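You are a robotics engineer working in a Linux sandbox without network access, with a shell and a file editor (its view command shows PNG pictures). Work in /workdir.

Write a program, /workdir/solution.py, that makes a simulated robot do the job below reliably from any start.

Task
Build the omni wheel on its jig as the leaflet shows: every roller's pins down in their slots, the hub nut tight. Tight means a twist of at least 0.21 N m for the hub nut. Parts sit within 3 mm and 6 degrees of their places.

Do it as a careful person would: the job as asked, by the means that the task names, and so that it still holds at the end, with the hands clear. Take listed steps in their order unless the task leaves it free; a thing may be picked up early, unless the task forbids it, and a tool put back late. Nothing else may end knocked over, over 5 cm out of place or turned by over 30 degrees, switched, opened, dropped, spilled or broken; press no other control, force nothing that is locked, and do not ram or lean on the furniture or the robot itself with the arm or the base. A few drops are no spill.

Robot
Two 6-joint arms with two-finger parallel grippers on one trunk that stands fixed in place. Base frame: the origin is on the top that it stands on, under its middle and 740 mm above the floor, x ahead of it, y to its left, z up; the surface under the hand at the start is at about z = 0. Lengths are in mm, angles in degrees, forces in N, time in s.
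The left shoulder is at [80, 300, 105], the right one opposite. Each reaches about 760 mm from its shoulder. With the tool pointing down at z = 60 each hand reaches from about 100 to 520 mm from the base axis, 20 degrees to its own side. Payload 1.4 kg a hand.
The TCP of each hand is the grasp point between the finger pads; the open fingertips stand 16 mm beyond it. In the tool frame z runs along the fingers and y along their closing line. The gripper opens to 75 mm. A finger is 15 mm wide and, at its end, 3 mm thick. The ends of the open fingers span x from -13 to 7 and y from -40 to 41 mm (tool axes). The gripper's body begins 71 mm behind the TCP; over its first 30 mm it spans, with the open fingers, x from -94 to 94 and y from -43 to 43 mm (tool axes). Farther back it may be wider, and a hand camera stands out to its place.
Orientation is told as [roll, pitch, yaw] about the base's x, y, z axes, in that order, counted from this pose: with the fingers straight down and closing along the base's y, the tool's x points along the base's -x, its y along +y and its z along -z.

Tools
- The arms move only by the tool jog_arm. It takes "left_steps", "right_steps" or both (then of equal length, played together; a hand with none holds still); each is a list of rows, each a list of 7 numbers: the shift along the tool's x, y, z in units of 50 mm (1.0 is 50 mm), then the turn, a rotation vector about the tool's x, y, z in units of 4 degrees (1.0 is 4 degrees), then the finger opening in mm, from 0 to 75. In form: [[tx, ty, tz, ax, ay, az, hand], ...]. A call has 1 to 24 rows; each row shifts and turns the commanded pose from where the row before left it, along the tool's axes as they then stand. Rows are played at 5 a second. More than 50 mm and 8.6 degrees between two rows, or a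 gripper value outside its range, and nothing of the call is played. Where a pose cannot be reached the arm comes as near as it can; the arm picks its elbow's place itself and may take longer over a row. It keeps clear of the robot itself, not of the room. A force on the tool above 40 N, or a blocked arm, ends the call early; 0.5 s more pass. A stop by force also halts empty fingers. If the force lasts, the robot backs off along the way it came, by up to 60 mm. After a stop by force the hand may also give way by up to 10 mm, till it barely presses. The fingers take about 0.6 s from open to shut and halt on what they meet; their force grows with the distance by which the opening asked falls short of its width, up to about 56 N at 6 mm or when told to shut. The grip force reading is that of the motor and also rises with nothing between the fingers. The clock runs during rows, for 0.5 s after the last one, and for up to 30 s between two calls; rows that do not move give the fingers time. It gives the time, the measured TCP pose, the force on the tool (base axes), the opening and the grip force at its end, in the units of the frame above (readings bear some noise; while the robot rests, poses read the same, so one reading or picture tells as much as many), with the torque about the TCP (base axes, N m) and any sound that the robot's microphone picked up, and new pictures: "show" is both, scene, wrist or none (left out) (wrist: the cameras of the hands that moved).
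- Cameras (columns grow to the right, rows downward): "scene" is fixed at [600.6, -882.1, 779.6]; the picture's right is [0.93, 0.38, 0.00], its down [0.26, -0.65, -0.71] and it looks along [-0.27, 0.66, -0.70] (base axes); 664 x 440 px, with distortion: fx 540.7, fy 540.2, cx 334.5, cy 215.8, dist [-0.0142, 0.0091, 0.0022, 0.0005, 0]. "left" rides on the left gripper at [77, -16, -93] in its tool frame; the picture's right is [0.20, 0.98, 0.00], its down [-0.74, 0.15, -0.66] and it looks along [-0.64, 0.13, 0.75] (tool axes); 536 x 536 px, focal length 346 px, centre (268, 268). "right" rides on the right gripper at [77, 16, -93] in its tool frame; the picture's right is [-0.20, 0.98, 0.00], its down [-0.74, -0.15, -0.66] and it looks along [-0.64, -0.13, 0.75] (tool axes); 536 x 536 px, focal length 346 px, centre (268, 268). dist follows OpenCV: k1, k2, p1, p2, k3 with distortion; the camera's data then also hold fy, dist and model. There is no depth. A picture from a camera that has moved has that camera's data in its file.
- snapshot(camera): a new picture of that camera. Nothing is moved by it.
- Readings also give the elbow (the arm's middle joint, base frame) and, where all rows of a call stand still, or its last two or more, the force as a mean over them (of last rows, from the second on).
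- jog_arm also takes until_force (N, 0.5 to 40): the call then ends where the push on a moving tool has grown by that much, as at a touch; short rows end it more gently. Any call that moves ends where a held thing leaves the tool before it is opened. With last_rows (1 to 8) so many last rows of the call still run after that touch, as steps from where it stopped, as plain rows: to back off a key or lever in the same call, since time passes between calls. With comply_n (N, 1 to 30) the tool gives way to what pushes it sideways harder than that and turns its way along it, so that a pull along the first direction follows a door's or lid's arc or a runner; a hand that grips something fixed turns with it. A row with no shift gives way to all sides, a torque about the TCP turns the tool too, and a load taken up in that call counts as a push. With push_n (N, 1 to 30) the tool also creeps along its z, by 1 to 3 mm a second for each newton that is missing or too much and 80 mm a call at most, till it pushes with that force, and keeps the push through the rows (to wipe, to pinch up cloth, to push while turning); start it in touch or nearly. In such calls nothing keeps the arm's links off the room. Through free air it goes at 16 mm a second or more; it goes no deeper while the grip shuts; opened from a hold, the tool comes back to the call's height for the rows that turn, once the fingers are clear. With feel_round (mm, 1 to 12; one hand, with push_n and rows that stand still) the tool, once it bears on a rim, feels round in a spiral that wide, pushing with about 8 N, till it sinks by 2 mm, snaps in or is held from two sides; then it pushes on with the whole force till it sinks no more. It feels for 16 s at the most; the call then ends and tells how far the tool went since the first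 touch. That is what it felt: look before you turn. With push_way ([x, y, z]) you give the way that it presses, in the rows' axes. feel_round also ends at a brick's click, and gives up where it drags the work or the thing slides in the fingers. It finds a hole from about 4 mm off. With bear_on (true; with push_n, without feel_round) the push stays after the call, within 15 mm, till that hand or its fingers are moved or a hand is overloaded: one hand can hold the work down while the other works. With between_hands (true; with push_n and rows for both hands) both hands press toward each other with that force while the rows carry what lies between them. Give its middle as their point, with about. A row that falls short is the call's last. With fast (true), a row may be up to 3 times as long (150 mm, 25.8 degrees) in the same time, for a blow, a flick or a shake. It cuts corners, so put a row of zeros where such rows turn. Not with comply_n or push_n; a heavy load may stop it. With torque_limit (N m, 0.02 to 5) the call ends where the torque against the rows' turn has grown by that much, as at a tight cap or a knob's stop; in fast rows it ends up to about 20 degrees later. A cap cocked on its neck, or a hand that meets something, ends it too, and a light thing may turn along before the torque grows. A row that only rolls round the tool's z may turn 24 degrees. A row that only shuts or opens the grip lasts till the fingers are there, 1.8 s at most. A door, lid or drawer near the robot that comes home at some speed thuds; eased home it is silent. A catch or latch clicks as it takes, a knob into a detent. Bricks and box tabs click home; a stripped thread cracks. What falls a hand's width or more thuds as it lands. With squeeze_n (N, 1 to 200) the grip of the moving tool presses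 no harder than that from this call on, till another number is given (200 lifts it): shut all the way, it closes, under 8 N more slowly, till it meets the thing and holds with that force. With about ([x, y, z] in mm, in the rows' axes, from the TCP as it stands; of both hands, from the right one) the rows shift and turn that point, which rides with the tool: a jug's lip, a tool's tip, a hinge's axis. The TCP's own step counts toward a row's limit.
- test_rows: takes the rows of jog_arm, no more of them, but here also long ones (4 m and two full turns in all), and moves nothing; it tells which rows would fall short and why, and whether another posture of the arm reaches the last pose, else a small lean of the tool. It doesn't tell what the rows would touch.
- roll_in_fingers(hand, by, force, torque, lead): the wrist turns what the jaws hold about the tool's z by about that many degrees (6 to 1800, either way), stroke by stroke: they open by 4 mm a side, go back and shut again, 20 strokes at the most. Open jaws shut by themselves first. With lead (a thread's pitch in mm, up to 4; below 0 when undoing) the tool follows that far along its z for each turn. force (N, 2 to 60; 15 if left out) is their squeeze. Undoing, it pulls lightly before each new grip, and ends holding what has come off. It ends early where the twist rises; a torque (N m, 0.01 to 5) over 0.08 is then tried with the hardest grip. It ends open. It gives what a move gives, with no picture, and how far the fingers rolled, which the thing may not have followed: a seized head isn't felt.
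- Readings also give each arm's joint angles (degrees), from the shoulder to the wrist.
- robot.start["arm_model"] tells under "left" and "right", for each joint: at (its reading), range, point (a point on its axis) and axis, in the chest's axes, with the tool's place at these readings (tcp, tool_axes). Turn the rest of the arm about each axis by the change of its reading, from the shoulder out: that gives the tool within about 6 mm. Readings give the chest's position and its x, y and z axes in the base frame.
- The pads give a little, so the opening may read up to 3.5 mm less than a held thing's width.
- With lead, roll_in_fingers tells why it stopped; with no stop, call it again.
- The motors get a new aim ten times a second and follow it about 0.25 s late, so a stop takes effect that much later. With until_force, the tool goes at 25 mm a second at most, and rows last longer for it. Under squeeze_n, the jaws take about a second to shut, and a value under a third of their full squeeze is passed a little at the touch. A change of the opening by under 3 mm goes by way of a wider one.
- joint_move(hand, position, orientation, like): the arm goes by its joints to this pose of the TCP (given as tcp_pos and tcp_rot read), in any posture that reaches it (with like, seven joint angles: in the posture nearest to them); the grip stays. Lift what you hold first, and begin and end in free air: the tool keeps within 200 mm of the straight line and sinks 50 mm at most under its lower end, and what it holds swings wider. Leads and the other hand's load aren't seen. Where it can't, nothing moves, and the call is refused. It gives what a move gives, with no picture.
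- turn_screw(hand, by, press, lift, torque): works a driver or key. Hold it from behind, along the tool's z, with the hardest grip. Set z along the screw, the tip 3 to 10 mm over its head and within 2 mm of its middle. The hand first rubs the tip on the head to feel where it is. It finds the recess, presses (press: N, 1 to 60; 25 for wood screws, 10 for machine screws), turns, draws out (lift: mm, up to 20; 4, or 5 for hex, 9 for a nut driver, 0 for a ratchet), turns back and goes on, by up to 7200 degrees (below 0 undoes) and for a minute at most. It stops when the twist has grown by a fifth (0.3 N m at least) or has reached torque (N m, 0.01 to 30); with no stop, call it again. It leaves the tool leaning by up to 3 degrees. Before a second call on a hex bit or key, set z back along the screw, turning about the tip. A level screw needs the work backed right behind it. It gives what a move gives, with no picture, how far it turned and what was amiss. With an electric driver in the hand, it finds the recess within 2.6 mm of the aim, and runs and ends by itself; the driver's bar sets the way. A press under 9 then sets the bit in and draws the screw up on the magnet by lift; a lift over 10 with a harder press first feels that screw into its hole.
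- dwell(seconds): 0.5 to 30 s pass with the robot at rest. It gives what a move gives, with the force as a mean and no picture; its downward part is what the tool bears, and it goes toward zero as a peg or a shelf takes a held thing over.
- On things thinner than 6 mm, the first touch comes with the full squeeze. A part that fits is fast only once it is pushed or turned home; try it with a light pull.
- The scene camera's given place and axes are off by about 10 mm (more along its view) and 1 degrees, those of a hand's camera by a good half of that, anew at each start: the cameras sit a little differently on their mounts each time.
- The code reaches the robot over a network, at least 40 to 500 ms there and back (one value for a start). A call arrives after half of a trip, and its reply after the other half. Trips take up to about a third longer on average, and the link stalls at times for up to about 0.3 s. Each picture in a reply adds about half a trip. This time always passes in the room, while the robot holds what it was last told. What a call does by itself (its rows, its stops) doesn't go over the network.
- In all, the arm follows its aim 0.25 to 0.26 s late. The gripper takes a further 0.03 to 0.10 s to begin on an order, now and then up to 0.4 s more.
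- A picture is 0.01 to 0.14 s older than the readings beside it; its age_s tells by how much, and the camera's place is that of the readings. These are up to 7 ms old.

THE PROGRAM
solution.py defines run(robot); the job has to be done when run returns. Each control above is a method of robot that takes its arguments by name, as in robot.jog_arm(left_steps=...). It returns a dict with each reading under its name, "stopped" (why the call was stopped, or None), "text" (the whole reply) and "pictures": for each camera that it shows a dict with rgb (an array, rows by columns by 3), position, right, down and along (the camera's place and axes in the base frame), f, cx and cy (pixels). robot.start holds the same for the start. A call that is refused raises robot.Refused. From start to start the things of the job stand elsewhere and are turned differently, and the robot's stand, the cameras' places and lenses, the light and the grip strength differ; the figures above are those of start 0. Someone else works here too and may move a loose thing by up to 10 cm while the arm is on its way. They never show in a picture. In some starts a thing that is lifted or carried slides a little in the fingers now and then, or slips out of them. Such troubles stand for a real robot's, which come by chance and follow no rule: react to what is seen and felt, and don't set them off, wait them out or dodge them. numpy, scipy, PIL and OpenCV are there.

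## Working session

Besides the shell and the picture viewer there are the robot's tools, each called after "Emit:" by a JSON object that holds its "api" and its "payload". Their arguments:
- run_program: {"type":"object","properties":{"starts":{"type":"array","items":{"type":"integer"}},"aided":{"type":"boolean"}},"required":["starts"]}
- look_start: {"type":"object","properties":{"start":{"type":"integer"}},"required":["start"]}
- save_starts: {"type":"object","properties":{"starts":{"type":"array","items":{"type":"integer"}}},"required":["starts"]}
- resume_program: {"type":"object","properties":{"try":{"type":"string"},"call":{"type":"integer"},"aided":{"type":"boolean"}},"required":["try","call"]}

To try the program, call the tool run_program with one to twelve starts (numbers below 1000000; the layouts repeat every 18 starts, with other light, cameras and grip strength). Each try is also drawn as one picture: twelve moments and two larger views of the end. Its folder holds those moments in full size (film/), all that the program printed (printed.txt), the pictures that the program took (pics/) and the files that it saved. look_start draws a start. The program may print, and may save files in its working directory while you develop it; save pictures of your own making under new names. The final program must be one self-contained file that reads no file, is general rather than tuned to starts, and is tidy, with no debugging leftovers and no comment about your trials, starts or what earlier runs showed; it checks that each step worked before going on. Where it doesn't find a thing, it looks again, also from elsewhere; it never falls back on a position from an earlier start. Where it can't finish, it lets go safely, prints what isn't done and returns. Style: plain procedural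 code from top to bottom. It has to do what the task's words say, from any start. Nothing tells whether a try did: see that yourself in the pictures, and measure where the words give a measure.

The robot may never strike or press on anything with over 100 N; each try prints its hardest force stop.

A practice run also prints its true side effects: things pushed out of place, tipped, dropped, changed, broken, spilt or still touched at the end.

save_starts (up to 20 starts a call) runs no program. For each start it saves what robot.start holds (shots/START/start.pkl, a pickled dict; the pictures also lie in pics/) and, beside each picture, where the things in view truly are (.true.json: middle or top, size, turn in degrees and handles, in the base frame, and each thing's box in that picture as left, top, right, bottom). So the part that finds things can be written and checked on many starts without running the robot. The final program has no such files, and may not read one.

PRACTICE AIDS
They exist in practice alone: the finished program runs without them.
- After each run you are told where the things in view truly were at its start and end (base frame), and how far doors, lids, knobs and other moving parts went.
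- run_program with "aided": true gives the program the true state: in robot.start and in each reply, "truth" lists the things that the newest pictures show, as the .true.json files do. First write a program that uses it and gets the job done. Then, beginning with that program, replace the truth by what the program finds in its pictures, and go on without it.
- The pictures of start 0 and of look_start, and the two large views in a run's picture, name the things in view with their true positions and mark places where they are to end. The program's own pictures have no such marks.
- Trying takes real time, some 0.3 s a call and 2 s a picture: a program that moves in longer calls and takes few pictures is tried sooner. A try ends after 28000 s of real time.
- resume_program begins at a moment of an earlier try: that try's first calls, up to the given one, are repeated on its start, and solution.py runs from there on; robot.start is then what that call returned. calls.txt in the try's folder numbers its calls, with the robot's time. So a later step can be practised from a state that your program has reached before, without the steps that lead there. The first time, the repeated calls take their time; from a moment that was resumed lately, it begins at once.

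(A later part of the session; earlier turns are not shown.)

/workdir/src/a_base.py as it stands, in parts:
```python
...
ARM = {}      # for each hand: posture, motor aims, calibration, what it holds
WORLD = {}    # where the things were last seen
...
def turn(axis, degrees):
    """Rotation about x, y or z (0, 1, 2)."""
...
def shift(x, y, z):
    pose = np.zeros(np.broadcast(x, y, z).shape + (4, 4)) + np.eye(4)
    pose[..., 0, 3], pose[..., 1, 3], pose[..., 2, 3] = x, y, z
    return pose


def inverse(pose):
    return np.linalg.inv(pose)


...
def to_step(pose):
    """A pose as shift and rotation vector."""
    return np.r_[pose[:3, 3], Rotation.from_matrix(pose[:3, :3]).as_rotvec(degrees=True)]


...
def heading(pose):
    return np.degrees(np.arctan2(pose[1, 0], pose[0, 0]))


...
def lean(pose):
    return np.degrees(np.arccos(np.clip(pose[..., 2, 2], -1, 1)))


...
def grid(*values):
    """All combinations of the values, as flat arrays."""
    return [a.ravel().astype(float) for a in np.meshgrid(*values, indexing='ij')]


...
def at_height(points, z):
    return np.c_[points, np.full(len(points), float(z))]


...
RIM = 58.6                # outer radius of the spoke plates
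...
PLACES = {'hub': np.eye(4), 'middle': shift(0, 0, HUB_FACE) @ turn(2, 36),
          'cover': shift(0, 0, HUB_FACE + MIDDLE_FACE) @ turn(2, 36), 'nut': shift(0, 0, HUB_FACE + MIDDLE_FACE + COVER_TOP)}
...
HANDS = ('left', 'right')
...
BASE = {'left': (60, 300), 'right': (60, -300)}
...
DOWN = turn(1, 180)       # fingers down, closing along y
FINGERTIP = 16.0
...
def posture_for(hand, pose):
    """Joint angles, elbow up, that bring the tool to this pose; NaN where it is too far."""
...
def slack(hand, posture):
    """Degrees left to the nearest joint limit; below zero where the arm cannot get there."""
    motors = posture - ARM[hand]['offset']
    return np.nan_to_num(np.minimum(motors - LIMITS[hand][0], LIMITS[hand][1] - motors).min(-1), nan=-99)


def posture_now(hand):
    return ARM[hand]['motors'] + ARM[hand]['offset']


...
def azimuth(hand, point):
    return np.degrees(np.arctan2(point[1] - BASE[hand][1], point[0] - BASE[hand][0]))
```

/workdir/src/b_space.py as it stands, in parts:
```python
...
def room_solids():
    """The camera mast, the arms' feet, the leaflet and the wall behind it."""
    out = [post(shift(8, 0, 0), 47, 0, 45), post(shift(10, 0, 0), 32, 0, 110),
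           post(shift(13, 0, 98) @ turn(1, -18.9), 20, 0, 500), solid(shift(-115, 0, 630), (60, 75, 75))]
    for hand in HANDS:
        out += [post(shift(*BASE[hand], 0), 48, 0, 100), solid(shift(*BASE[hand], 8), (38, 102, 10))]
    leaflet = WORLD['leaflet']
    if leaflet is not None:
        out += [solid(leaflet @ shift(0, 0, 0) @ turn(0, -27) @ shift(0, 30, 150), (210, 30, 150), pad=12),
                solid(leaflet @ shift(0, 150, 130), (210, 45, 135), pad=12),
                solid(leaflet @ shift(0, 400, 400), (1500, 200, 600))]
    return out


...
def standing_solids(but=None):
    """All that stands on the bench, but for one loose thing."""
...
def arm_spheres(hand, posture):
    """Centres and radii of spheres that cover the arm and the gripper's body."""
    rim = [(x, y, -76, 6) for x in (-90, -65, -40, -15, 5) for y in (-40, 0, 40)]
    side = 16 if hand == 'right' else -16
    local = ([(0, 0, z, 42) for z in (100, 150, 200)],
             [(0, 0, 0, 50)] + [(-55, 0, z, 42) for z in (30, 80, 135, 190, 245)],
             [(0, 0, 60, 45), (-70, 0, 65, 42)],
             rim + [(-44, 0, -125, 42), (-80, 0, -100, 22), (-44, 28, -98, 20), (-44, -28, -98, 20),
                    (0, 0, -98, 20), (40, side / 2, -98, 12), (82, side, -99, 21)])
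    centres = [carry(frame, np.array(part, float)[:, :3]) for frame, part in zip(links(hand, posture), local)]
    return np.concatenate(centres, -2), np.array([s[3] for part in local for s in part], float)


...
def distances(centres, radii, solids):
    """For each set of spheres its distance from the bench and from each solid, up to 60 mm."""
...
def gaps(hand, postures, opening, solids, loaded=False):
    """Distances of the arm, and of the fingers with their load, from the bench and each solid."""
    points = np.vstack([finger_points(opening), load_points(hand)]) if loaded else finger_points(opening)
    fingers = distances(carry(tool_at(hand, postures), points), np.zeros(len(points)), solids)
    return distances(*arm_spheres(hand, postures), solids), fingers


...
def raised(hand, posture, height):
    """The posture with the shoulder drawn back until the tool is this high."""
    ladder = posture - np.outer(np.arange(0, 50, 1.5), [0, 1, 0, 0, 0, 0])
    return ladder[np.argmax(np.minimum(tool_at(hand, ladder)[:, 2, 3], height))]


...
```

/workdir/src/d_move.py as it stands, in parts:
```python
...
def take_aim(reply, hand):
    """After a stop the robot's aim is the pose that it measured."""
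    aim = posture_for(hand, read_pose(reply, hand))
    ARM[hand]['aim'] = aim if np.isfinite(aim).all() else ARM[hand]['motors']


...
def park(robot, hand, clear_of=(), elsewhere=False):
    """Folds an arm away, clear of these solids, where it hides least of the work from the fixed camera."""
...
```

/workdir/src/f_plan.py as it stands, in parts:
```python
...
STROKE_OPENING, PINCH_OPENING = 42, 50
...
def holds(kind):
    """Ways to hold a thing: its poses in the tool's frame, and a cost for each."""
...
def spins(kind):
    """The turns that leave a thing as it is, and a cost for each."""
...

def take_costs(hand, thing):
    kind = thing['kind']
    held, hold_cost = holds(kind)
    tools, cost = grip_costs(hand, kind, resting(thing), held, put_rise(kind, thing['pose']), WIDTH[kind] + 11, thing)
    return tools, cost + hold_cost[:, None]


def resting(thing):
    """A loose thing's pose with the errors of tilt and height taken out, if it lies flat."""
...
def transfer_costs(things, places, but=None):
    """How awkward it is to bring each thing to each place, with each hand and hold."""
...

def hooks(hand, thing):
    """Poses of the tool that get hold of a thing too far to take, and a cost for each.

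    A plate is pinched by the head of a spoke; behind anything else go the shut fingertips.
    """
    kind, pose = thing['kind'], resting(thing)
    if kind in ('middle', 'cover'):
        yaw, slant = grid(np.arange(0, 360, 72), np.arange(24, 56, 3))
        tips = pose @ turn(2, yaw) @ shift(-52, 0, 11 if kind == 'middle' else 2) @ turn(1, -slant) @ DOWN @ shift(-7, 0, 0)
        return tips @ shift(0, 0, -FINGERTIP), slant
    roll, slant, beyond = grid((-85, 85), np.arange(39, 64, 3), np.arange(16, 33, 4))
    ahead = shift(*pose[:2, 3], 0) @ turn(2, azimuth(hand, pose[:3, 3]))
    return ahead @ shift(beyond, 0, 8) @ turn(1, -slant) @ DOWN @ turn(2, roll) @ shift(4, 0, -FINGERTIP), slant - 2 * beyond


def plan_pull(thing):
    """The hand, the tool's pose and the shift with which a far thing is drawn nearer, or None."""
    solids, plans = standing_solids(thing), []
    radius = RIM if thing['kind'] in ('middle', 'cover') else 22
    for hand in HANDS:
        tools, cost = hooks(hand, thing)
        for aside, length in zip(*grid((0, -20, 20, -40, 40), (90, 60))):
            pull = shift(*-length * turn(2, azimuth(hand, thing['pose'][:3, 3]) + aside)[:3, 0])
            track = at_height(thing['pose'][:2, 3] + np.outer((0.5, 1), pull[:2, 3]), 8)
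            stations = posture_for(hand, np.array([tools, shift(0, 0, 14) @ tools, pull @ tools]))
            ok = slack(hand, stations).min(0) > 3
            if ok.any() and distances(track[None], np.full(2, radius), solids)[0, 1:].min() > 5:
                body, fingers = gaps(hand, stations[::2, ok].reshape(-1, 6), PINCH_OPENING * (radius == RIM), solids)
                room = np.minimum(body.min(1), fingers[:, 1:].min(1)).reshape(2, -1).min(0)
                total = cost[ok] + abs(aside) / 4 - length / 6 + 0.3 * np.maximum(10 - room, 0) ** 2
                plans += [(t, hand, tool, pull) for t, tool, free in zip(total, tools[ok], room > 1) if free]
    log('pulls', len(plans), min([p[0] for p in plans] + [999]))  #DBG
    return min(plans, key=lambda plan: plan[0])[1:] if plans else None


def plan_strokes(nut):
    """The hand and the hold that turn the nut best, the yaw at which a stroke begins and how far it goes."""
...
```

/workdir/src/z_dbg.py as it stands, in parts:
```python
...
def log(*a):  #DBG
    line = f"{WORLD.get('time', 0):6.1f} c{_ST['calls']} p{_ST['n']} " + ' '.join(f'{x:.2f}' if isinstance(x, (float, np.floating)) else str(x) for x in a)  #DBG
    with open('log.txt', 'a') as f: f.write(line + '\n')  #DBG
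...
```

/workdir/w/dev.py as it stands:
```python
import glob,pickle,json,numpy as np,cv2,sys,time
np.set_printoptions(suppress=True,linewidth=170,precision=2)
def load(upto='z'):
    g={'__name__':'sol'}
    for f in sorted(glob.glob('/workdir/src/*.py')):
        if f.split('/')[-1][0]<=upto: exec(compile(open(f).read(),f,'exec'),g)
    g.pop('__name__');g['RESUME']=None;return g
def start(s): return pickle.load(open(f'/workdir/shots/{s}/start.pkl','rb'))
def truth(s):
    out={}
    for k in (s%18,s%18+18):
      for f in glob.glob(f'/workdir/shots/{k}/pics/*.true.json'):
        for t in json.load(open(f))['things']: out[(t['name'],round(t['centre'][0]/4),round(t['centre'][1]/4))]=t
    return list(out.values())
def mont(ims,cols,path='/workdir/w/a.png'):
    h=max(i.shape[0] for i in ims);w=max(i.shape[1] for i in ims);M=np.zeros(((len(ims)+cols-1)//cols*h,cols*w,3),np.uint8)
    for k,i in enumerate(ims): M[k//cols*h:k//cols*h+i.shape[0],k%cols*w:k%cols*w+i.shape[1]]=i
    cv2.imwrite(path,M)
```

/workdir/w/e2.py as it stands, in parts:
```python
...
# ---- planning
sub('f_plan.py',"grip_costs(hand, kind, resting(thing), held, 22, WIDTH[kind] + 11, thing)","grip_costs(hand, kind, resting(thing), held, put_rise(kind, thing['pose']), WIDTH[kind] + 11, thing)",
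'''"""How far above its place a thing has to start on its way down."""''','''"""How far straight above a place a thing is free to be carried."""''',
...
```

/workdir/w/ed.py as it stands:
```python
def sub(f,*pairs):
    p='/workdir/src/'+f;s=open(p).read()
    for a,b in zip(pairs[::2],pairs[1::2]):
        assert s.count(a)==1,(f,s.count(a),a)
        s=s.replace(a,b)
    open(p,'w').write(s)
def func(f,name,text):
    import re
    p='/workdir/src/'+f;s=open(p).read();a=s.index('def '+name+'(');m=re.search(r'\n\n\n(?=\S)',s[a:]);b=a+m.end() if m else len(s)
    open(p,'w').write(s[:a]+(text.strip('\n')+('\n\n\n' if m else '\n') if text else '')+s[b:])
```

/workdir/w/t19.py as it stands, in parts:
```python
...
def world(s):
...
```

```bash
        ARM[hand] = {'offset': np.zeros(6), 'grip': 75.0, 'held': None, 'parked': False, 'calibrated': False}
    note(start)
    for hand in HANDS:
        picture, arm = start['pictures'][hand], ARM[hand]
        arm['gain'] = colour_gain(picture)
        arm['eye'], _ = find_eye(make_view(picture, arm['gain'], camera_pose(picture)), read_pose(start, hand), arm['opening'])
        take_aim(start, hand)
    WORLD['leaflet'] = find_leaflet(scene_view(scene))[1]
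    for hand in HANDS:
        glide(robot, hand, [raised(hand, posture_now(hand), 175)])


def add_layer(robot, layer, plate):
    """Five rollers and the plate over them. If the plate does not go down, the rollers are checked again."""
    for _ in range(4):
        fill_layer(robot, layer)
        if add_part(robot, plate):
            WORLD['stage'] = plate
            return
        check_rollers(robot)
    raise RuntimeError(f'the {NAMES[plate]} does not go down')


def build(robot):
    set_up(robot)
    find_wheel(robot)
    add_layer(robot, 0, 'middle')
    add_layer(robot, 1, 'cover')
    if not any(add_part(robot, 'nut') for _ in range(4)):
        raise RuntimeError('the nut does not go onto the shaft')
    return tighten_nut(robot)


def run(robot):
    try:
        print(f'The wheel is built; the nut took a twist of {build(robot):.2f} N m.')
    except Exception as trouble:
        import traceback; log('TROUBLE', traceback.format_exc())  #DBG
        plates = {'hub': 'both plates', 'middle': 'the cover plate', 'cover': 'no plate'}[WORLD.get('stage', 'hub')]
        print(f"Not finished: {trouble}. Still to mount: {10 - len(WORLD.get('seated', []))} rollers and {plates}; the nut is not tight.")
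    for hand in HANDS:
        if ARM[hand]['held'] is not None and any(thing['kind'] == 'nut' and on_wheel(thing['pose']) for thing in WORLD['loose']):
            let_go(robot, hand)
        elif ARM[hand]['held'] is not None:
            put_aside(robot, hand)
        park(robot, hand)
EOF
python3 - <<'EOF'
from ed import *
p='/workdir/src/g_job.py';s=open(p).read();a=s.index('def let_go(')
open(p,'w').write(s[:a]+open('/tmp/new_g.py').read())
sub('g_job.py',"""        behind_tool = np.linalg.norm(poses - tool_now(hand), axis=(1, 2), ord='fro').argmin() if False else np.abs(posture_for(hand, poses) - posture_now(hand)).max(1)
        reached_step = int(np.nanargmin(behind_tool))
        if drift is None and reached_step ==""","""        step = np.abs((poses - tool_now(hand))[:, :3, :3]).sum((1, 2)).argmin()
        if drift is None and step ==""","poses[max(reached_step - 1, 0)::-1]","poses[max(step - 1, 0)::-1]")
sub('a_base.py',"PLACES = {","NAMES = {'roller': 'roller', 'middle': 'middle plate', 'cover': 'cover plate', 'nut': 'nut'}\nPLACES = {")
p='/workdir/src/z_dbg.py';s=open(p).read();a=s.index("_run = run")
open(p,'w').write(s[:a]+'''_run = run  #DBG
def run(robot):  #DBG
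    global set_up, find_wheel, add_layer, add_part  #DBG
    robot = watch(robot)  #DBG
    if resumed(robot):  #DBG
        set_up = find_wheel = lambda r: None  #DBG
        add_layer = _skip(add_layer, lambda r, l, k: WORLD['stage'] in (k, 'cover'))  #DBG
        if _ST.get('tag') == 'tighten': add_part = lambda r, k: True  #DBG
    try:  #DBG
        _run(robot); checkpoint(robot, 'end')  #DBG
    finally: dump()  #DBG
''')
sub('z_dbg.py',"    log('CHECKPOINT', tag,","    _ST['tag'] = tag; log('CHECKPOINT', tag,","_pk.dump((ARM, WORLD, _ST),","_pk.dump((ARM, dict(WORLD, edges={}), _ST),")
EOF
cd ..; python3 w/build.py; python3 -m pyflakes solution.py 2>&1 | head; cat w/t19.py
```

```text
1949 lines
python3.13: No module named pyflakes
from dev import *
import os;os.chdir('/tmp')
globals().update(g:=load())
def world(s):
    st=start(s);T=truth(s);WORLD.update(leaflet=None,wheel=None,stage='hub',seated=[],loose=[],cradles=[],edges={},camera=st['pictures']['scene']['position'],gain=colour_gain(st['pictures']['scene']),scene_fix=np.eye(4))
    for h in HANDS:
        p=st['pictures'][h];ARM[h]=dict(offset=np.zeros(6),held=None,eye=inverse(read_pose(st,h))@camera_pose(p),parked=False,grip=75.);take_aim(st,h)
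    note(st);WORLD['leaflet']=find_leaflet(scene_view(st['pictures']['scene']))[1]
    for t in T:
        P=shift(*t['centre'][:2],0)@turn(2,t['yaw']);k={'middle spoke plate':'middle','cover plate':'cover','hub nut':'nut','roller':'roller'}.get(t['name'])
        if t['name']=='wheel hub': WORLD['wheel']=P
        if k=='roller': P=P@turn(2,90);WORLD['cradles'].append(P);P=P@shift(0,0,16)
        if k in('middle','cover'): P=P@turn(2,-36)
        if k and not any(apart(x['pose'],P)<10 for x in WORLD['loose']): WORLD['loose'].append(dict(kind=k,pose=P,sure=True,failed=0))
def fakeglide(robot,h,c,*a,**k): ARM[h]['motors']=c[-1];return True
g['glide']=fakeglide
if __name__=='__main__':
  for s in eval(sys.argv[1]):
    world(s);t=time.time()
    for h in HANDS: ARM[h]['motors']=raised(h,posture_now(h),175)
    for h in HANDS: park(None,h)
    o=f"{s} park {ARM['left']['motors'][[0,1,5]]} {ARM['right']['motors'][[0,1,5]]} {time.time()-t:.1f}s\n   "
    def one(kind,places):
        th=[x for x in WORLD['loose'] if x['kind']==kind];pl=plan_transfer(th,places)
        if not pl: return None,' NONE'
        p=min(pl,key=lambda p:p[0]);WORLD['loose']=[x for x in WORLD['loose'] if x is not p[2]];return p,f' {p[1][0]}{p[0]:.0f}/{p[3]}'
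    for layer in (0,1):
        for n in range(5):
            e=[k for k in range(5) if (layer,k) not in WORLD['seated']];p,x=one('roller',[WORLD['wheel']@seat(layer,k) for k in e]);o+=x
            WORLD['seated'].append((layer,e[p[4]] if p else e[0]))
        kind=('middle','cover')[layer];o+=' | '+kind+one(kind,[WORLD['wheel']@shift(0,0,55+layer*22.9)@turn(2,36)])[1]+' |';WORLD['stage']=kind
    print(o,'nut',one('nut',[WORLD['wheel']@shift(0,0,97.5)])[1],f'{time.time()-t:.1f}s')
```

```bash
cd /workdir/w; python3 - <<'EOF'
s=open('t19.py').read();a=s.index("if __name__")
s=s[:a].replace("parked=False,grip=75.);take_aim(st,h)","parked=False,grip=75.,calibrated=True);take_aim(st,h)").replace("WORLD.update(leaflet=None","WORLD['seen by']=None;WORLD.update(leaflet=None")
open('t19.py','w').write(s+'''if __name__=='__main__':
  for s in eval(sys.argv[1]):
    world(s);t=time.time()
    for h in HANDS: ARM[h]['motors']=raised(h,posture_now(h),175)
    for h in HANDS: park(None,h)
    o=f"{s:2d} "
    for kind,stage in (('middle','hub'),('cover','middle'),('nut','cover')):
        WORLD['stage']=stage;th=[x for x in WORLD['loose'] if x['kind']==kind][0]
        easiest=min(take_costs(h,th)[1].min() for h in HANDS);d=min(np.linalg.norm(th['pose'][:2,3]-BASE[h]) for h in HANDS)
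        o+=f" | {kind} d{d:.0f} take {easiest:.0f} direct {transfer_costs([th],[WORLD['wheel']@PLACES[kind]],th).min():.0f}"
        if d>600:
            p=plan_pull(th)
            if p is None: o+=' NOPULL'
            else:
                rel=inverse(shift(*th['pose'][:2,3],0)@turn(2,azimuth(p[0],th['pose'][:3,3])))@p[1]
                o+=f" pull {p[0]} tip {(rel@[0,0,16,1])[:3]} slant {180-lean(rel):.0f} q {posture_for(p[0],p[1]).round()} by {p[2][:2,3]}"
        WORLD['loose']=[x for x in WORLD['loose'] if x is not th]
    h,hold,first,span=plan_strokes(None)
    print(o,'| strokes',h,round(180-lean(hold)),span,f'{time.time()-t:.1f}s')
''')
EOF
python3 t19.py "range(18)"
```

```text
 0  | middle d390 take 0 direct 4 | cover d526 take 4 direct 5 | nut d554 take 6 direct 7 | strokes right 15 156.0 0.3s
 1  | middle d337 take 0 direct 7 | cover d390 take 0 direct 1 | nut d407 take 1 direct 2 | strokes right 0 192 0.3s
 2  | middle d546 take 5 direct 7 | cover d393 take 0 direct 1 | nut d313 take 9 direct 10 | strokes left 5 192 0.4s
 3  | middle d614 take 8 direct 10 pull left tip [-43.3  14.8  14.2] slant 27 q [ 1.0 60.0 38.0 57.0 10.0 20.0] by [-89.9   3.4] | cover d355 take 0 direct 3 | nut d212 take 1 direct 3 | strokes left 5 180.0 0.5s
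 4  | middle d477 take 0 direct 3 | cover d424 take 0 direct 3 | nut d149 take 1 direct 4 | strokes left 5 180.0 0.4s
 5  | middle d732 take inf direct inf NOPULL | cover d222 take 0 direct 4 | nut d219 take 1 direct 6 | strokes right 30 144.0 3.4s
 6  | middle d372 take 0 direct 3 | cover d494 take 0 direct 2 | nut d446 take 1 direct 2 | strokes right 5 192 0.3s
 7  | middle d500 take 3 direct 4 | cover d294 take 0 direct 3 | nut d204 take 1 direct 3 | strokes left 5 180.0 0.5s
 8  | middle d351 take 0 direct 3 | cover d478 take 0 direct 1 | nut d284 take 1 direct 2 | strokes right 5 192 0.4s
 9  | middle d330 take 0 direct 3 | cover d426 take 0 direct 1 | nut d516 take 4 direct 5 | strokes right 0 192 0.4s
10  | middle d494 take 3 direct 4 | cover d334 take 0 direct 3 | nut d153 take 1 direct 6 | strokes left 5 180.0 0.4s
11  | middle d339 take 0 direct 3 | cover d491 take 0 direct 3 | nut d500 take 1 direct 3 | strokes right 5 180.0 0.5s
12  | middle d370 take 0 direct 4 | cover d583 take 6 direct 8 | nut d477 take 3 direct 7 | strokes right 15 156.0 0.4s
13  | middle d404 take 0 direct 4 | cover d565 take 6 direct 7 | nut d408 take 1 direct 4 | strokes right 15 156.0 0.3s
14  | middle d355 take 0 direct 2 | cover d506 take 3 direct 4 | nut d184 take 1 direct 2 | strokes right 0 192 0.3s
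15  | middle d234 take 0 direct 5 | cover d450 take 0 direct 4 | nut d685 take inf direct inf NOPULL | strokes left 15 120.0 2.9s
16  | middle d410 take 0 direct 4 | cover d505 take 3 direct 4 | nut d718 take inf direct inf pull right tip [31.8 -4.0  7.7] slant 60 q [  6.0  79.0  29.0  12.0   3.0 -83.0] by [-89.9  -3.5] | strokes right 15 156.0 0.4s
17  | middle d468 take 0 direct 3 | cover d345 take 0 direct 1 | nut d176 take 1 direct 2 | strokes left 5 192 0.3s
```

```bash
cd /workdir/w; cat > t24.py <<'EOF'
from t19 import *
for s,kind in ((5,'middle'),(15,'nut')):
    world(s);th=[x for x in WORLD['loose'] if x['kind']==kind][0];solids=standing_solids(th)
    print(s,th['pose'][:3,3],heading(th['pose']),'leaflet',to_step(WORLD['leaflet']),[ (t['name'],t['centre'],t['yaw']) for t in truth(s) if t['name']=='leaflet'][:1])
    print(' dist of thing to solids',distances(at_height(th['pose'][None,:2,3],8)[None],np.array([20.]),solids)[0,:12])
    for hand in HANDS:
        tools,cost=hooks(hand,th);q=posture_for(hand,tools);sl=slack(hand,q);ok=sl>0
        if ok.any():
            b,f=gaps(hand,q[ok],50*(kind=='middle'),solids)
            for k in np.argsort(-b.min(1))[:6]: print('  ',hand,cost[ok][k],q[ok][k].round(),sl[ok][k].round(),'body',b[k].min().round(),b[k].argmin(),'fing',f[k,1:].min().round(),f[k,1:].argmin()+1)
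mont([cv2.resize(start(s)['pictures']['scene']['rgb'][...,::-1],None,fx=1.2,fy=1.2) for s in (5,15,16,23)],2)
EOF
python3 t24.py
```

```text
5 [729.0   2.0   0.0] 68.0 leaflet [ 338.0 -249.0    0.0   -0.0   -0.0 -166.0] [('leaflet', [355.0, -348.0, 133.0], -173.0)]
 dist of thing to solids [-12.0  60.0  60.0  60.0  60.0  60.0  60.0  60.0  60.0  60.0  60.0  60.0]
   left 54.0 [-30.0  69.0  34.0  26.0 -21.0 -16.0] 14.0 body -3.0 0 fing 60.0 1
15 [742.0 240.0   0.0] -52.0 leaflet [392.0 267.0   0.0   0.0   0.0   4.0] [('leaflet', [400.0, 355.0, 133.0], -3.0)]
 dist of thing to solids [-12.0  60.0  60.0  60.0  60.0  60.0  60.0  60.0  60.0  60.0  60.0  60.0]
   left 31.0 [ -9.0  60.0  70.0 -13.0  -4.0  83.0] 35.0 body -9.0 9 fing 60.0 1
   left 28.0 [-9.0 60.0 66.0 -6.0 -4.0 83.0] 35.0 body -9.0 9 fing 60.0 1
   left 23.0 [ -9.0  61.0  68.0 -12.0  -4.0  83.0] 35.0 body -10.0 9 fing 60.0 1
   left 25.0 [-9.0 61.0 62.0  0.0 -3.0 83.0] 35.0 body -10.0 9 fing 60.0 1
   left 20.0 [-9.0 61.0 64.0 -5.0 -4.0 83.0] 35.0 body -10.0 9 fing 60.0 1
   left 15.0 [ -9.0  62.0  66.0 -11.0  -4.0  83.0] 35.0 body -11.0 9 fing 60.0 1
```

View /workdir/w/a.png

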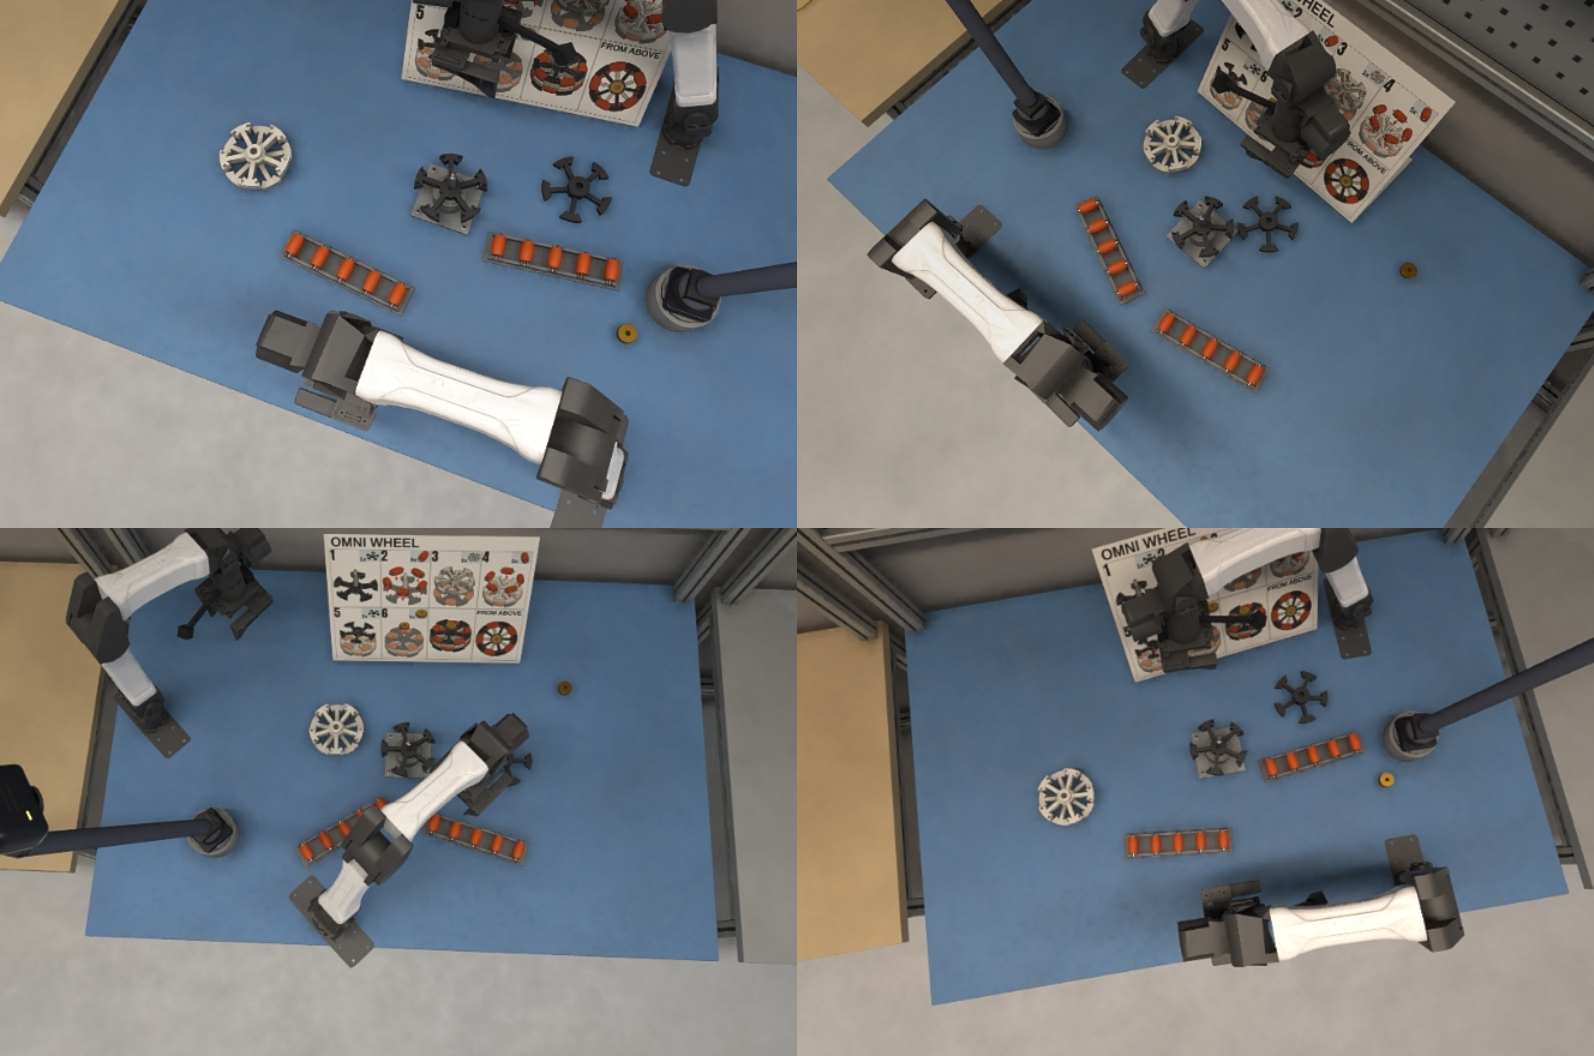

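```bash
cd /workdir/w; python3 - <<'EOF'
from ed import *
func('f_plan.py','hooks','''
def hooks(hand, thing):
    """Poses of the tool that get hold of a thing too far to take, their headings, and a cost for each.

    A plate is pinched by the head of a spoke; behind anything else go the shut fingertips.
    """
    kind, pose = thing['kind'], resting(thing)
    if kind in ('middle', 'cover'):
        yaw, skew, slant = grid(np.arange(0, 360, 72), (-14, -7, 0, 7, 14), np.arange(24, 56, 2))
        head = pose @ turn(2, yaw) @ shift(-55.5, 0, 13 if kind == 'middle' else 2) @ turn(2, skew)
        tools = head @ shift(3, 0, 0) @ turn(1, -slant) @ DOWN @ shift(-7, 0, -FINGERTIP)
        return tools, heading(pose) + yaw + skew, slant + np.abs(skew) / 3
    yaw, roll, slant, beyond = grid(np.arange(-30, 31, 10), (-85, 85), np.arange(39, 64, 3), np.arange(20, 33, 4))
    ahead = shift(*pose[:2, 3], 0) @ turn(2, azimuth(hand, pose[:3, 3]) + yaw)
    tools = ahead @ shift(beyond, 0, 8) @ turn(1, -slant) @ DOWN @ turn(2, roll) @ shift(4, 0, -FINGERTIP)
    return tools, azimuth(hand, pose[:3, 3]) + yaw, slant - 2 * beyond + np.abs(yaw) / 5
''')
func('f_plan.py','plan_pull','''
def plan_pull(thing):
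    """The hand, the tool's pose and the shift with which a far thing is drawn nearer, or None."""
    solids, plans, is_plate = standing_solids(thing), [], thing['kind'] in ('middle', 'cover')
    for hand in HANDS:
        tools, headings, cost = hooks(hand, thing)
        for aside, length in zip(*grid((0, -25, 25) if is_plate else (0,), (100, 70))):
            pulls = shift(*-length * turn(2, headings + aside)[:, :3, 0].T)
            stations = posture_for(hand, np.array([tools, pulls @ tools, shift(0, 0, 14) @ tools]))
            for k in np.flatnonzero(slack(hand, stations).min(0) > 3):
                track = at_height(thing['pose'][:2, 3] + np.outer((0.5, 1), pulls[k, :2, 3]), 8)
                clear = distances(track[None], np.full(2, RIM if is_plate else 22), solids)[0, 1:].min()
                body, fingers = gaps(hand, stations[:2, k], PINCH_OPENING * is_plate, solids)
                room = min(body[:, 0].min() + 6, body[:, 1:].min(), fingers[:, 1:].min(), clear)
                if room > 6:
                    plans.append((cost[k] + abs(aside) / 4 - length / 6 + 0.1 * max(25 - room, 0) ** 2, hand, tools[k], pulls[k]))
    log('pulls', len(plans), min([p[0] for p in plans] + [999]))  #DBG
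    return min(plans, key=lambda plan: plan[0])[1:] if plans else None
''')
s=open('t19.py').read()
s=s.replace("        if t['name']=='wheel hub'","        if t['name']=='leaflet': WORLD['leaflet']=P@shift(0,-96.5,0)\n        if t['name']=='wheel hub'")
s=s.replace("""by {p[2][:2,3]}\"""","""by {p[2][:2,3]} room {[x.min(1) for x in gaps(p[0],posture_for(p[0],p[1])[None],0,standing_solids(th))]}\"""")
open('t19.py','w').write(s)
EOF
python3 t19.py "[3,5,15,16]"
```

```text
 3  | middle d614 take 8 direct 10 pull left tip [-43.7  14.9  16.1] slant 26 q [ 1.0 62.0 33.0 61.0  9.0 20.0] by [-93.4  35.8] room [array([37.5]), array([13.0])] | cover d355 take 0 direct 3 | nut d212 take 1 direct 3 | strokes left 5 180.0 2.1s
 5  | middle d732 take inf direct inf pull left tip [-45.0 -17.3  18.5] slant 52 q [-28.0  69.0  32.0  28.0 -14.0 -11.0] by [-68.7  13.4] room [array([3.7]), array([13.0])] | cover d222 take 0 direct 4 | nut d219 take 1 direct 6 | strokes right 30 144.0 0.5s
15  | middle d234 take 0 direct 5 | cover d450 take 0 direct 4 | nut d685 take inf direct inf NOPULL | strokes left 15 120.0 2.1s
16  | middle d410 take 0 direct 4 | cover d505 take 3 direct 4 | nut d718 take inf direct inf pull right tip [31.8  4.0  7.7] slant 60 q [-2.0 79.0 29.0 12.0 -3.0 83.0] by [-99.9  -3.9] room [array([12.8]), array([4.8])] | strokes right 15 156.0 1.0s
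```

```bash
cd /workdir/w; cat > t24.py <<'EOF'
from t19 import *
for s,kind in ((15,'nut'),):
    world(s);th=[x for x in WORLD['loose'] if x['kind']==kind][0];WORLD['loose']=[th];WORLD['stage']='cover';solids=standing_solids(th);hand='left'
    print([t for t in truth(s) if t['name']=='leaflet'][:1])
    tools,hd,cost=hooks(hand,th);q=posture_for(hand,tools);sl=slack(hand,q);ok=sl>3
    b,f=gaps(hand,q[ok],0,solids)
    for k in np.argsort(-b[:,1:].min(1))[:12]:
        c,r=arm_spheres(hand,q[ok][k]);d=np.array([distances(c[None,i:i+1],r[i:i+1],solids)[0,1:].min() for i in range(len(r))])
        print('  ',hand,cost[ok][k],hd[ok][k].round(),q[ok][k].round(),sl[ok][k].round(),'body',b[k,1:].min().round(),b[k,1:].argmin(),'bench',b[k,0].round(),'sphere',d.argmin(),c[d.argmin()].round())
    held=holds('nut')[0];T=resting(th)@spins('nut')[0][None]@inverse(held)[:,None];q=posture_for(hand,T);sl=slack(hand,q)
    for i,j in zip(*np.nonzero(sl>0)):
        b,f=gaps(hand,q[i,j][None],41,solids);print('take',5*i,q[i,j].round(),b[0,0].round(),b[0,1:].min().round())
EOF
python3 t24.py; python3 - <<'EOF'
import cv2,pickle,numpy as np
from dev import *
ims=[]
for s in (15,33):
    st=start(s)
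    ims+=[cv2.resize(st['pictures']['scene']['rgb'][...,::-1],None,fx=1.2,fy=1.2),st['pictures']['left']['rgb'][...,::-1]]
mont(ims,2)
EOF
```

```text
[{'name': 'leaflet', 'centre': [400.0, 355.0, 133.0], 'size': [420.0, 193.0, 265.0], 'yaw': -3.0, 'tilt': 0, 'foot_top_z': [0.0, 265.0], 'box': [209, 0, 536, 536]}]
   left 23.0 -5.0 [ -9.0  61.0  68.0 -12.0  -4.0  83.0] 35.0 body 8.0 8 bench 8.0 sphere 0 [166.0 283.0 154.0]
   left 20.0 -5.0 [-9.0 61.0 64.0 -5.0 -4.0 83.0] 35.0 body 8.0 8 bench 13.0 sphere 0 [166.0 283.0 153.0]
   left 9.0 5.0 [-11.0  66.0  57.0  -5.0 -15.0  77.0] 37.0 body 8.0 8 bench 8.0 sphere 0 [169.0 278.0 146.0]
   left 15.0 -5.0 [ -9.0  62.0  66.0 -11.0  -4.0  83.0] 35.0 body 7.0 8 bench 8.0 sphere 0 [167.0 283.0 152.0]
   left 17.0 -5.0 [-9.0 62.0 60.0  1.0 -3.0 83.0] 35.0 body 7.0 8 bench 18.0 sphere 0 [167.0 283.0 152.0]
   left 12.0 -5.0 [-9.0 62.0 62.0 -4.0 -4.0 83.0] 35.0 body 7.0 8 bench 13.0 sphere 0 [167.0 283.0 152.0]
   left 6.0 5.0 [-11.0  67.0  53.0   1.0 -14.0  77.0] 33.0 body 7.0 8 bench 13.0 sphere 0 [170.0 278.0 144.0]
   left 11.0 5.0 [-11.0  67.0  50.0   7.0 -14.0  76.0] 30.0 body 7.0 8 bench 18.0 sphere 0 [170.0 278.0 144.0]
   left 1.0 5.0 [-11.0  67.0  55.0  -4.0 -14.0  77.0] 35.0 body 7.0 8 bench 8.0 sphere 0 [170.0 278.0 144.0]
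   left 7.0 -5.0 [ -9.0  63.0  64.0 -10.0  -4.0  83.0] 35.0 body 6.0 8 bench 8.0 sphere 0 [168.0 283.0 151.0]
   left 14.0 5.0 [-11.0  66.0  55.0   0.0 -14.0  77.0] 35.0 body 6.0 8 bench 13.0 sphere 32 [648.0 316.0  45.0]
   left 16.0 5.0 [-11.0  67.0  46.0  13.0 -13.0  75.0] 26.0 body 6.0 8 bench 23.0 sphere 0 [170.0 278.0 143.0]
take 50 [-5.0 73.0 26.0 32.0 -1.0 -1.0] -1.0 -11.0
take 55 [-0.0 70.0 34.0 25.0 22.0 17.0] -13.0 -24.0
take 55 [-3.0 65.0 45.0 16.0 11.0  8.0] -13.0 -30.0
take 55 [-5.0 64.0 47.0 14.0 -1.0 -1.0] -13.0 -17.0
take 55 [ -8.0  65.0  43.0  17.0 -13.0  -9.0] -13.0 2.0
take 55 [-10.0  72.0  30.0  27.0 -24.0 -18.0] -13.0 0.0
```

View /workdir/w/a.png

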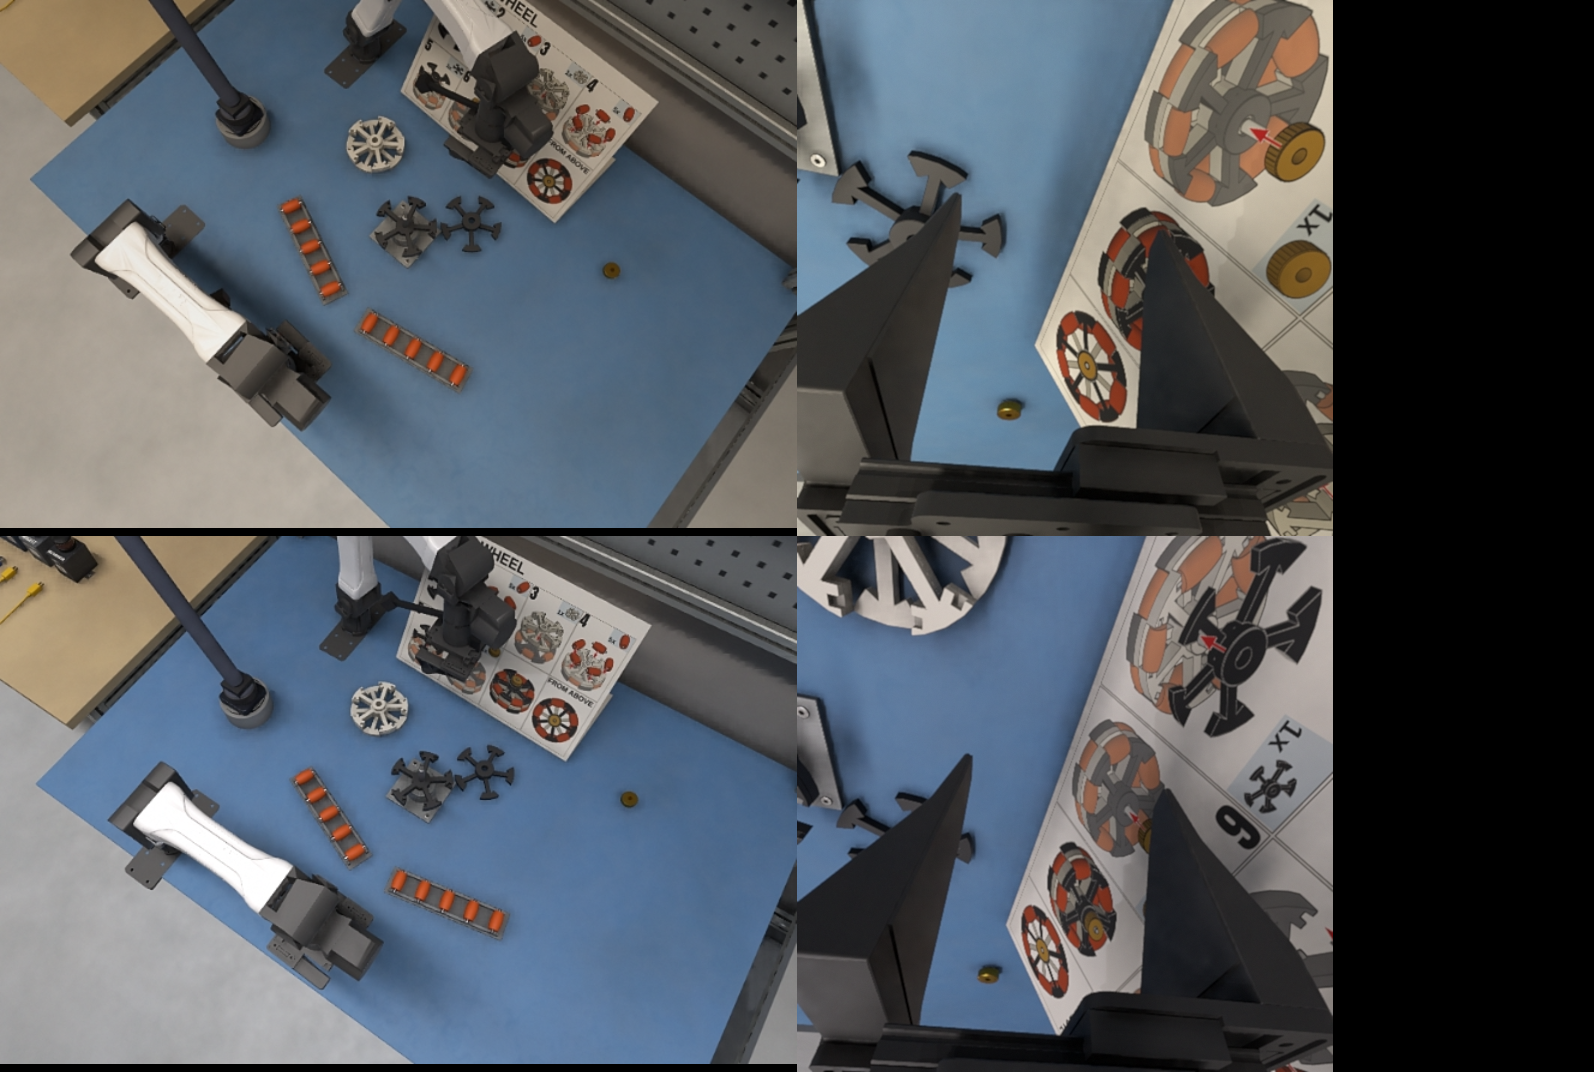

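```bash
cd /workdir/w; python3 - <<'EOF'
from ed import *
func('f_plan.py','plan_pull','''
def plan_pull(thing):
    """The hand, the tool's pose and the shift with which a far thing is drawn nearer, or None."""
    solids, plans, is_plate = standing_solids(thing), [], thing['kind'] in ('middle', 'cover')
    for hand in HANDS:
        tools, headings, cost = hooks(hand, thing)
        for aside, length in zip(*grid(np.array([0, -12, 12]) * (1 + is_plate), (100, 70))):
            pulls, afterwards = shift(*-length * turn(2, headings + aside)[:, :3, 0].T), {}
            stations = posture_for(hand, np.array([tools, pulls @ tools, shift(0, 0, 14) @ tools]))
            for k in np.flatnonzero(slack(hand, stations).min(0) > 3):
                track = at_height(thing['pose'][:2, 3] + np.outer((0.5, 1), pulls[k, :2, 3]), 8)
                clear = distances(track[None], np.full(2, RIM if is_plate else 22), solids)[0, 1:].min()
                body, fingers = gaps(hand, stations[:2, k], PINCH_OPENING * is_plate, solids)
                room = min(body[:, 0].min(), body[:, 1:].min(), fingers[:, 1:].min(), clear)
                if room > 0:
                    if headings[k] not in afterwards:
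                        afterwards[headings[k]] = min(take_costs(hand, dict(thing, pose=pulls[k] @ thing['pose']), thing)[1].min(), 40)
                    total = cost[k] + abs(aside) / 3 + afterwards[headings[k]] + 0.1 * max(18 - room, 0) ** 2
                    plans.append((total, hand, tools[k], pulls[k]))
    log('pulls', len(plans), min([p[0] for p in plans] + [999]))  #DBG
    return min(plans, key=lambda plan: plan[0])[1:] if plans else None
''')
sub('f_plan.py',"def take_costs(hand, thing):","def take_costs(hand, thing, but=None):","WIDTH[kind] + 11, thing)","WIDTH[kind] + 11, but or thing)")
sub('b_space.py',"(210, 30, 150), pad=12)","(210, 30, 150), pad=7)","(210, 45, 135), pad=12)","(210, 45, 135), pad=7)","[(0, 0, z, 42) for z in (100, 150, 200)]","[(0, 0, z, 38) for z in (90, 130, 170, 210)]")
s=open('t19.py').read()
s=s.replace("""standing_solids(th))]}\"""","""standing_solids(th))]} then {take_costs(p[0],dict(th,pose=p[2]@th['pose']),th)[1].min():.0f}\"""")
open('t19.py','w').write(s)
EOF
python3 t19.py "[3,5,15,16]"
```

```text
 3  | middle d614 take 8 direct 10 pull left tip [-43.7  14.9  16.1] slant 26 q [ 1.0 62.0 33.0 61.0  9.0 20.0] by [-93.4  35.8] room [array([31.8]), array([13.0])] then 4 | cover d355 take 0 direct 3 | nut d212 take 1 direct 3 | strokes left 5 180.0 2.8s
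 5  | middle d732 take inf direct inf pull left tip [-45.0 -17.3  18.5] slant 52 q [-28.0  69.0  32.0  28.0 -14.0 -11.0] by [-68.7  13.4] room [array([3.7]), array([13.0])] then 10 | cover d222 take 0 direct 4 | nut d219 take 1 direct 6 | strokes right 30 144.0 6.5s
15  | middle d234 take 0 direct 5 | cover d450 take 0 direct 4 | nut d685 take inf direct inf pull left tip [29.5 12.4  7.7] slant 54 q [  -7.0   67.0   47.0   17.0  -26.0 -105.0] by [-79.9 -60.1] room [array([10.2]), array([5.0])] then 9 | strokes left 15 120.0 4.9s
16  | middle d410 take 0 direct 4 | cover d505 take 3 direct 4 | nut d718 take inf direct inf pull right tip [31.8 -4.0  7.7] slant 60 q [  6.0  79.0  29.0  12.0   3.0 -83.0] by [-99.9  -3.9] room [array([12.8]), array([4.8])] then 9 | strokes right 15 156.0 2.6s
```

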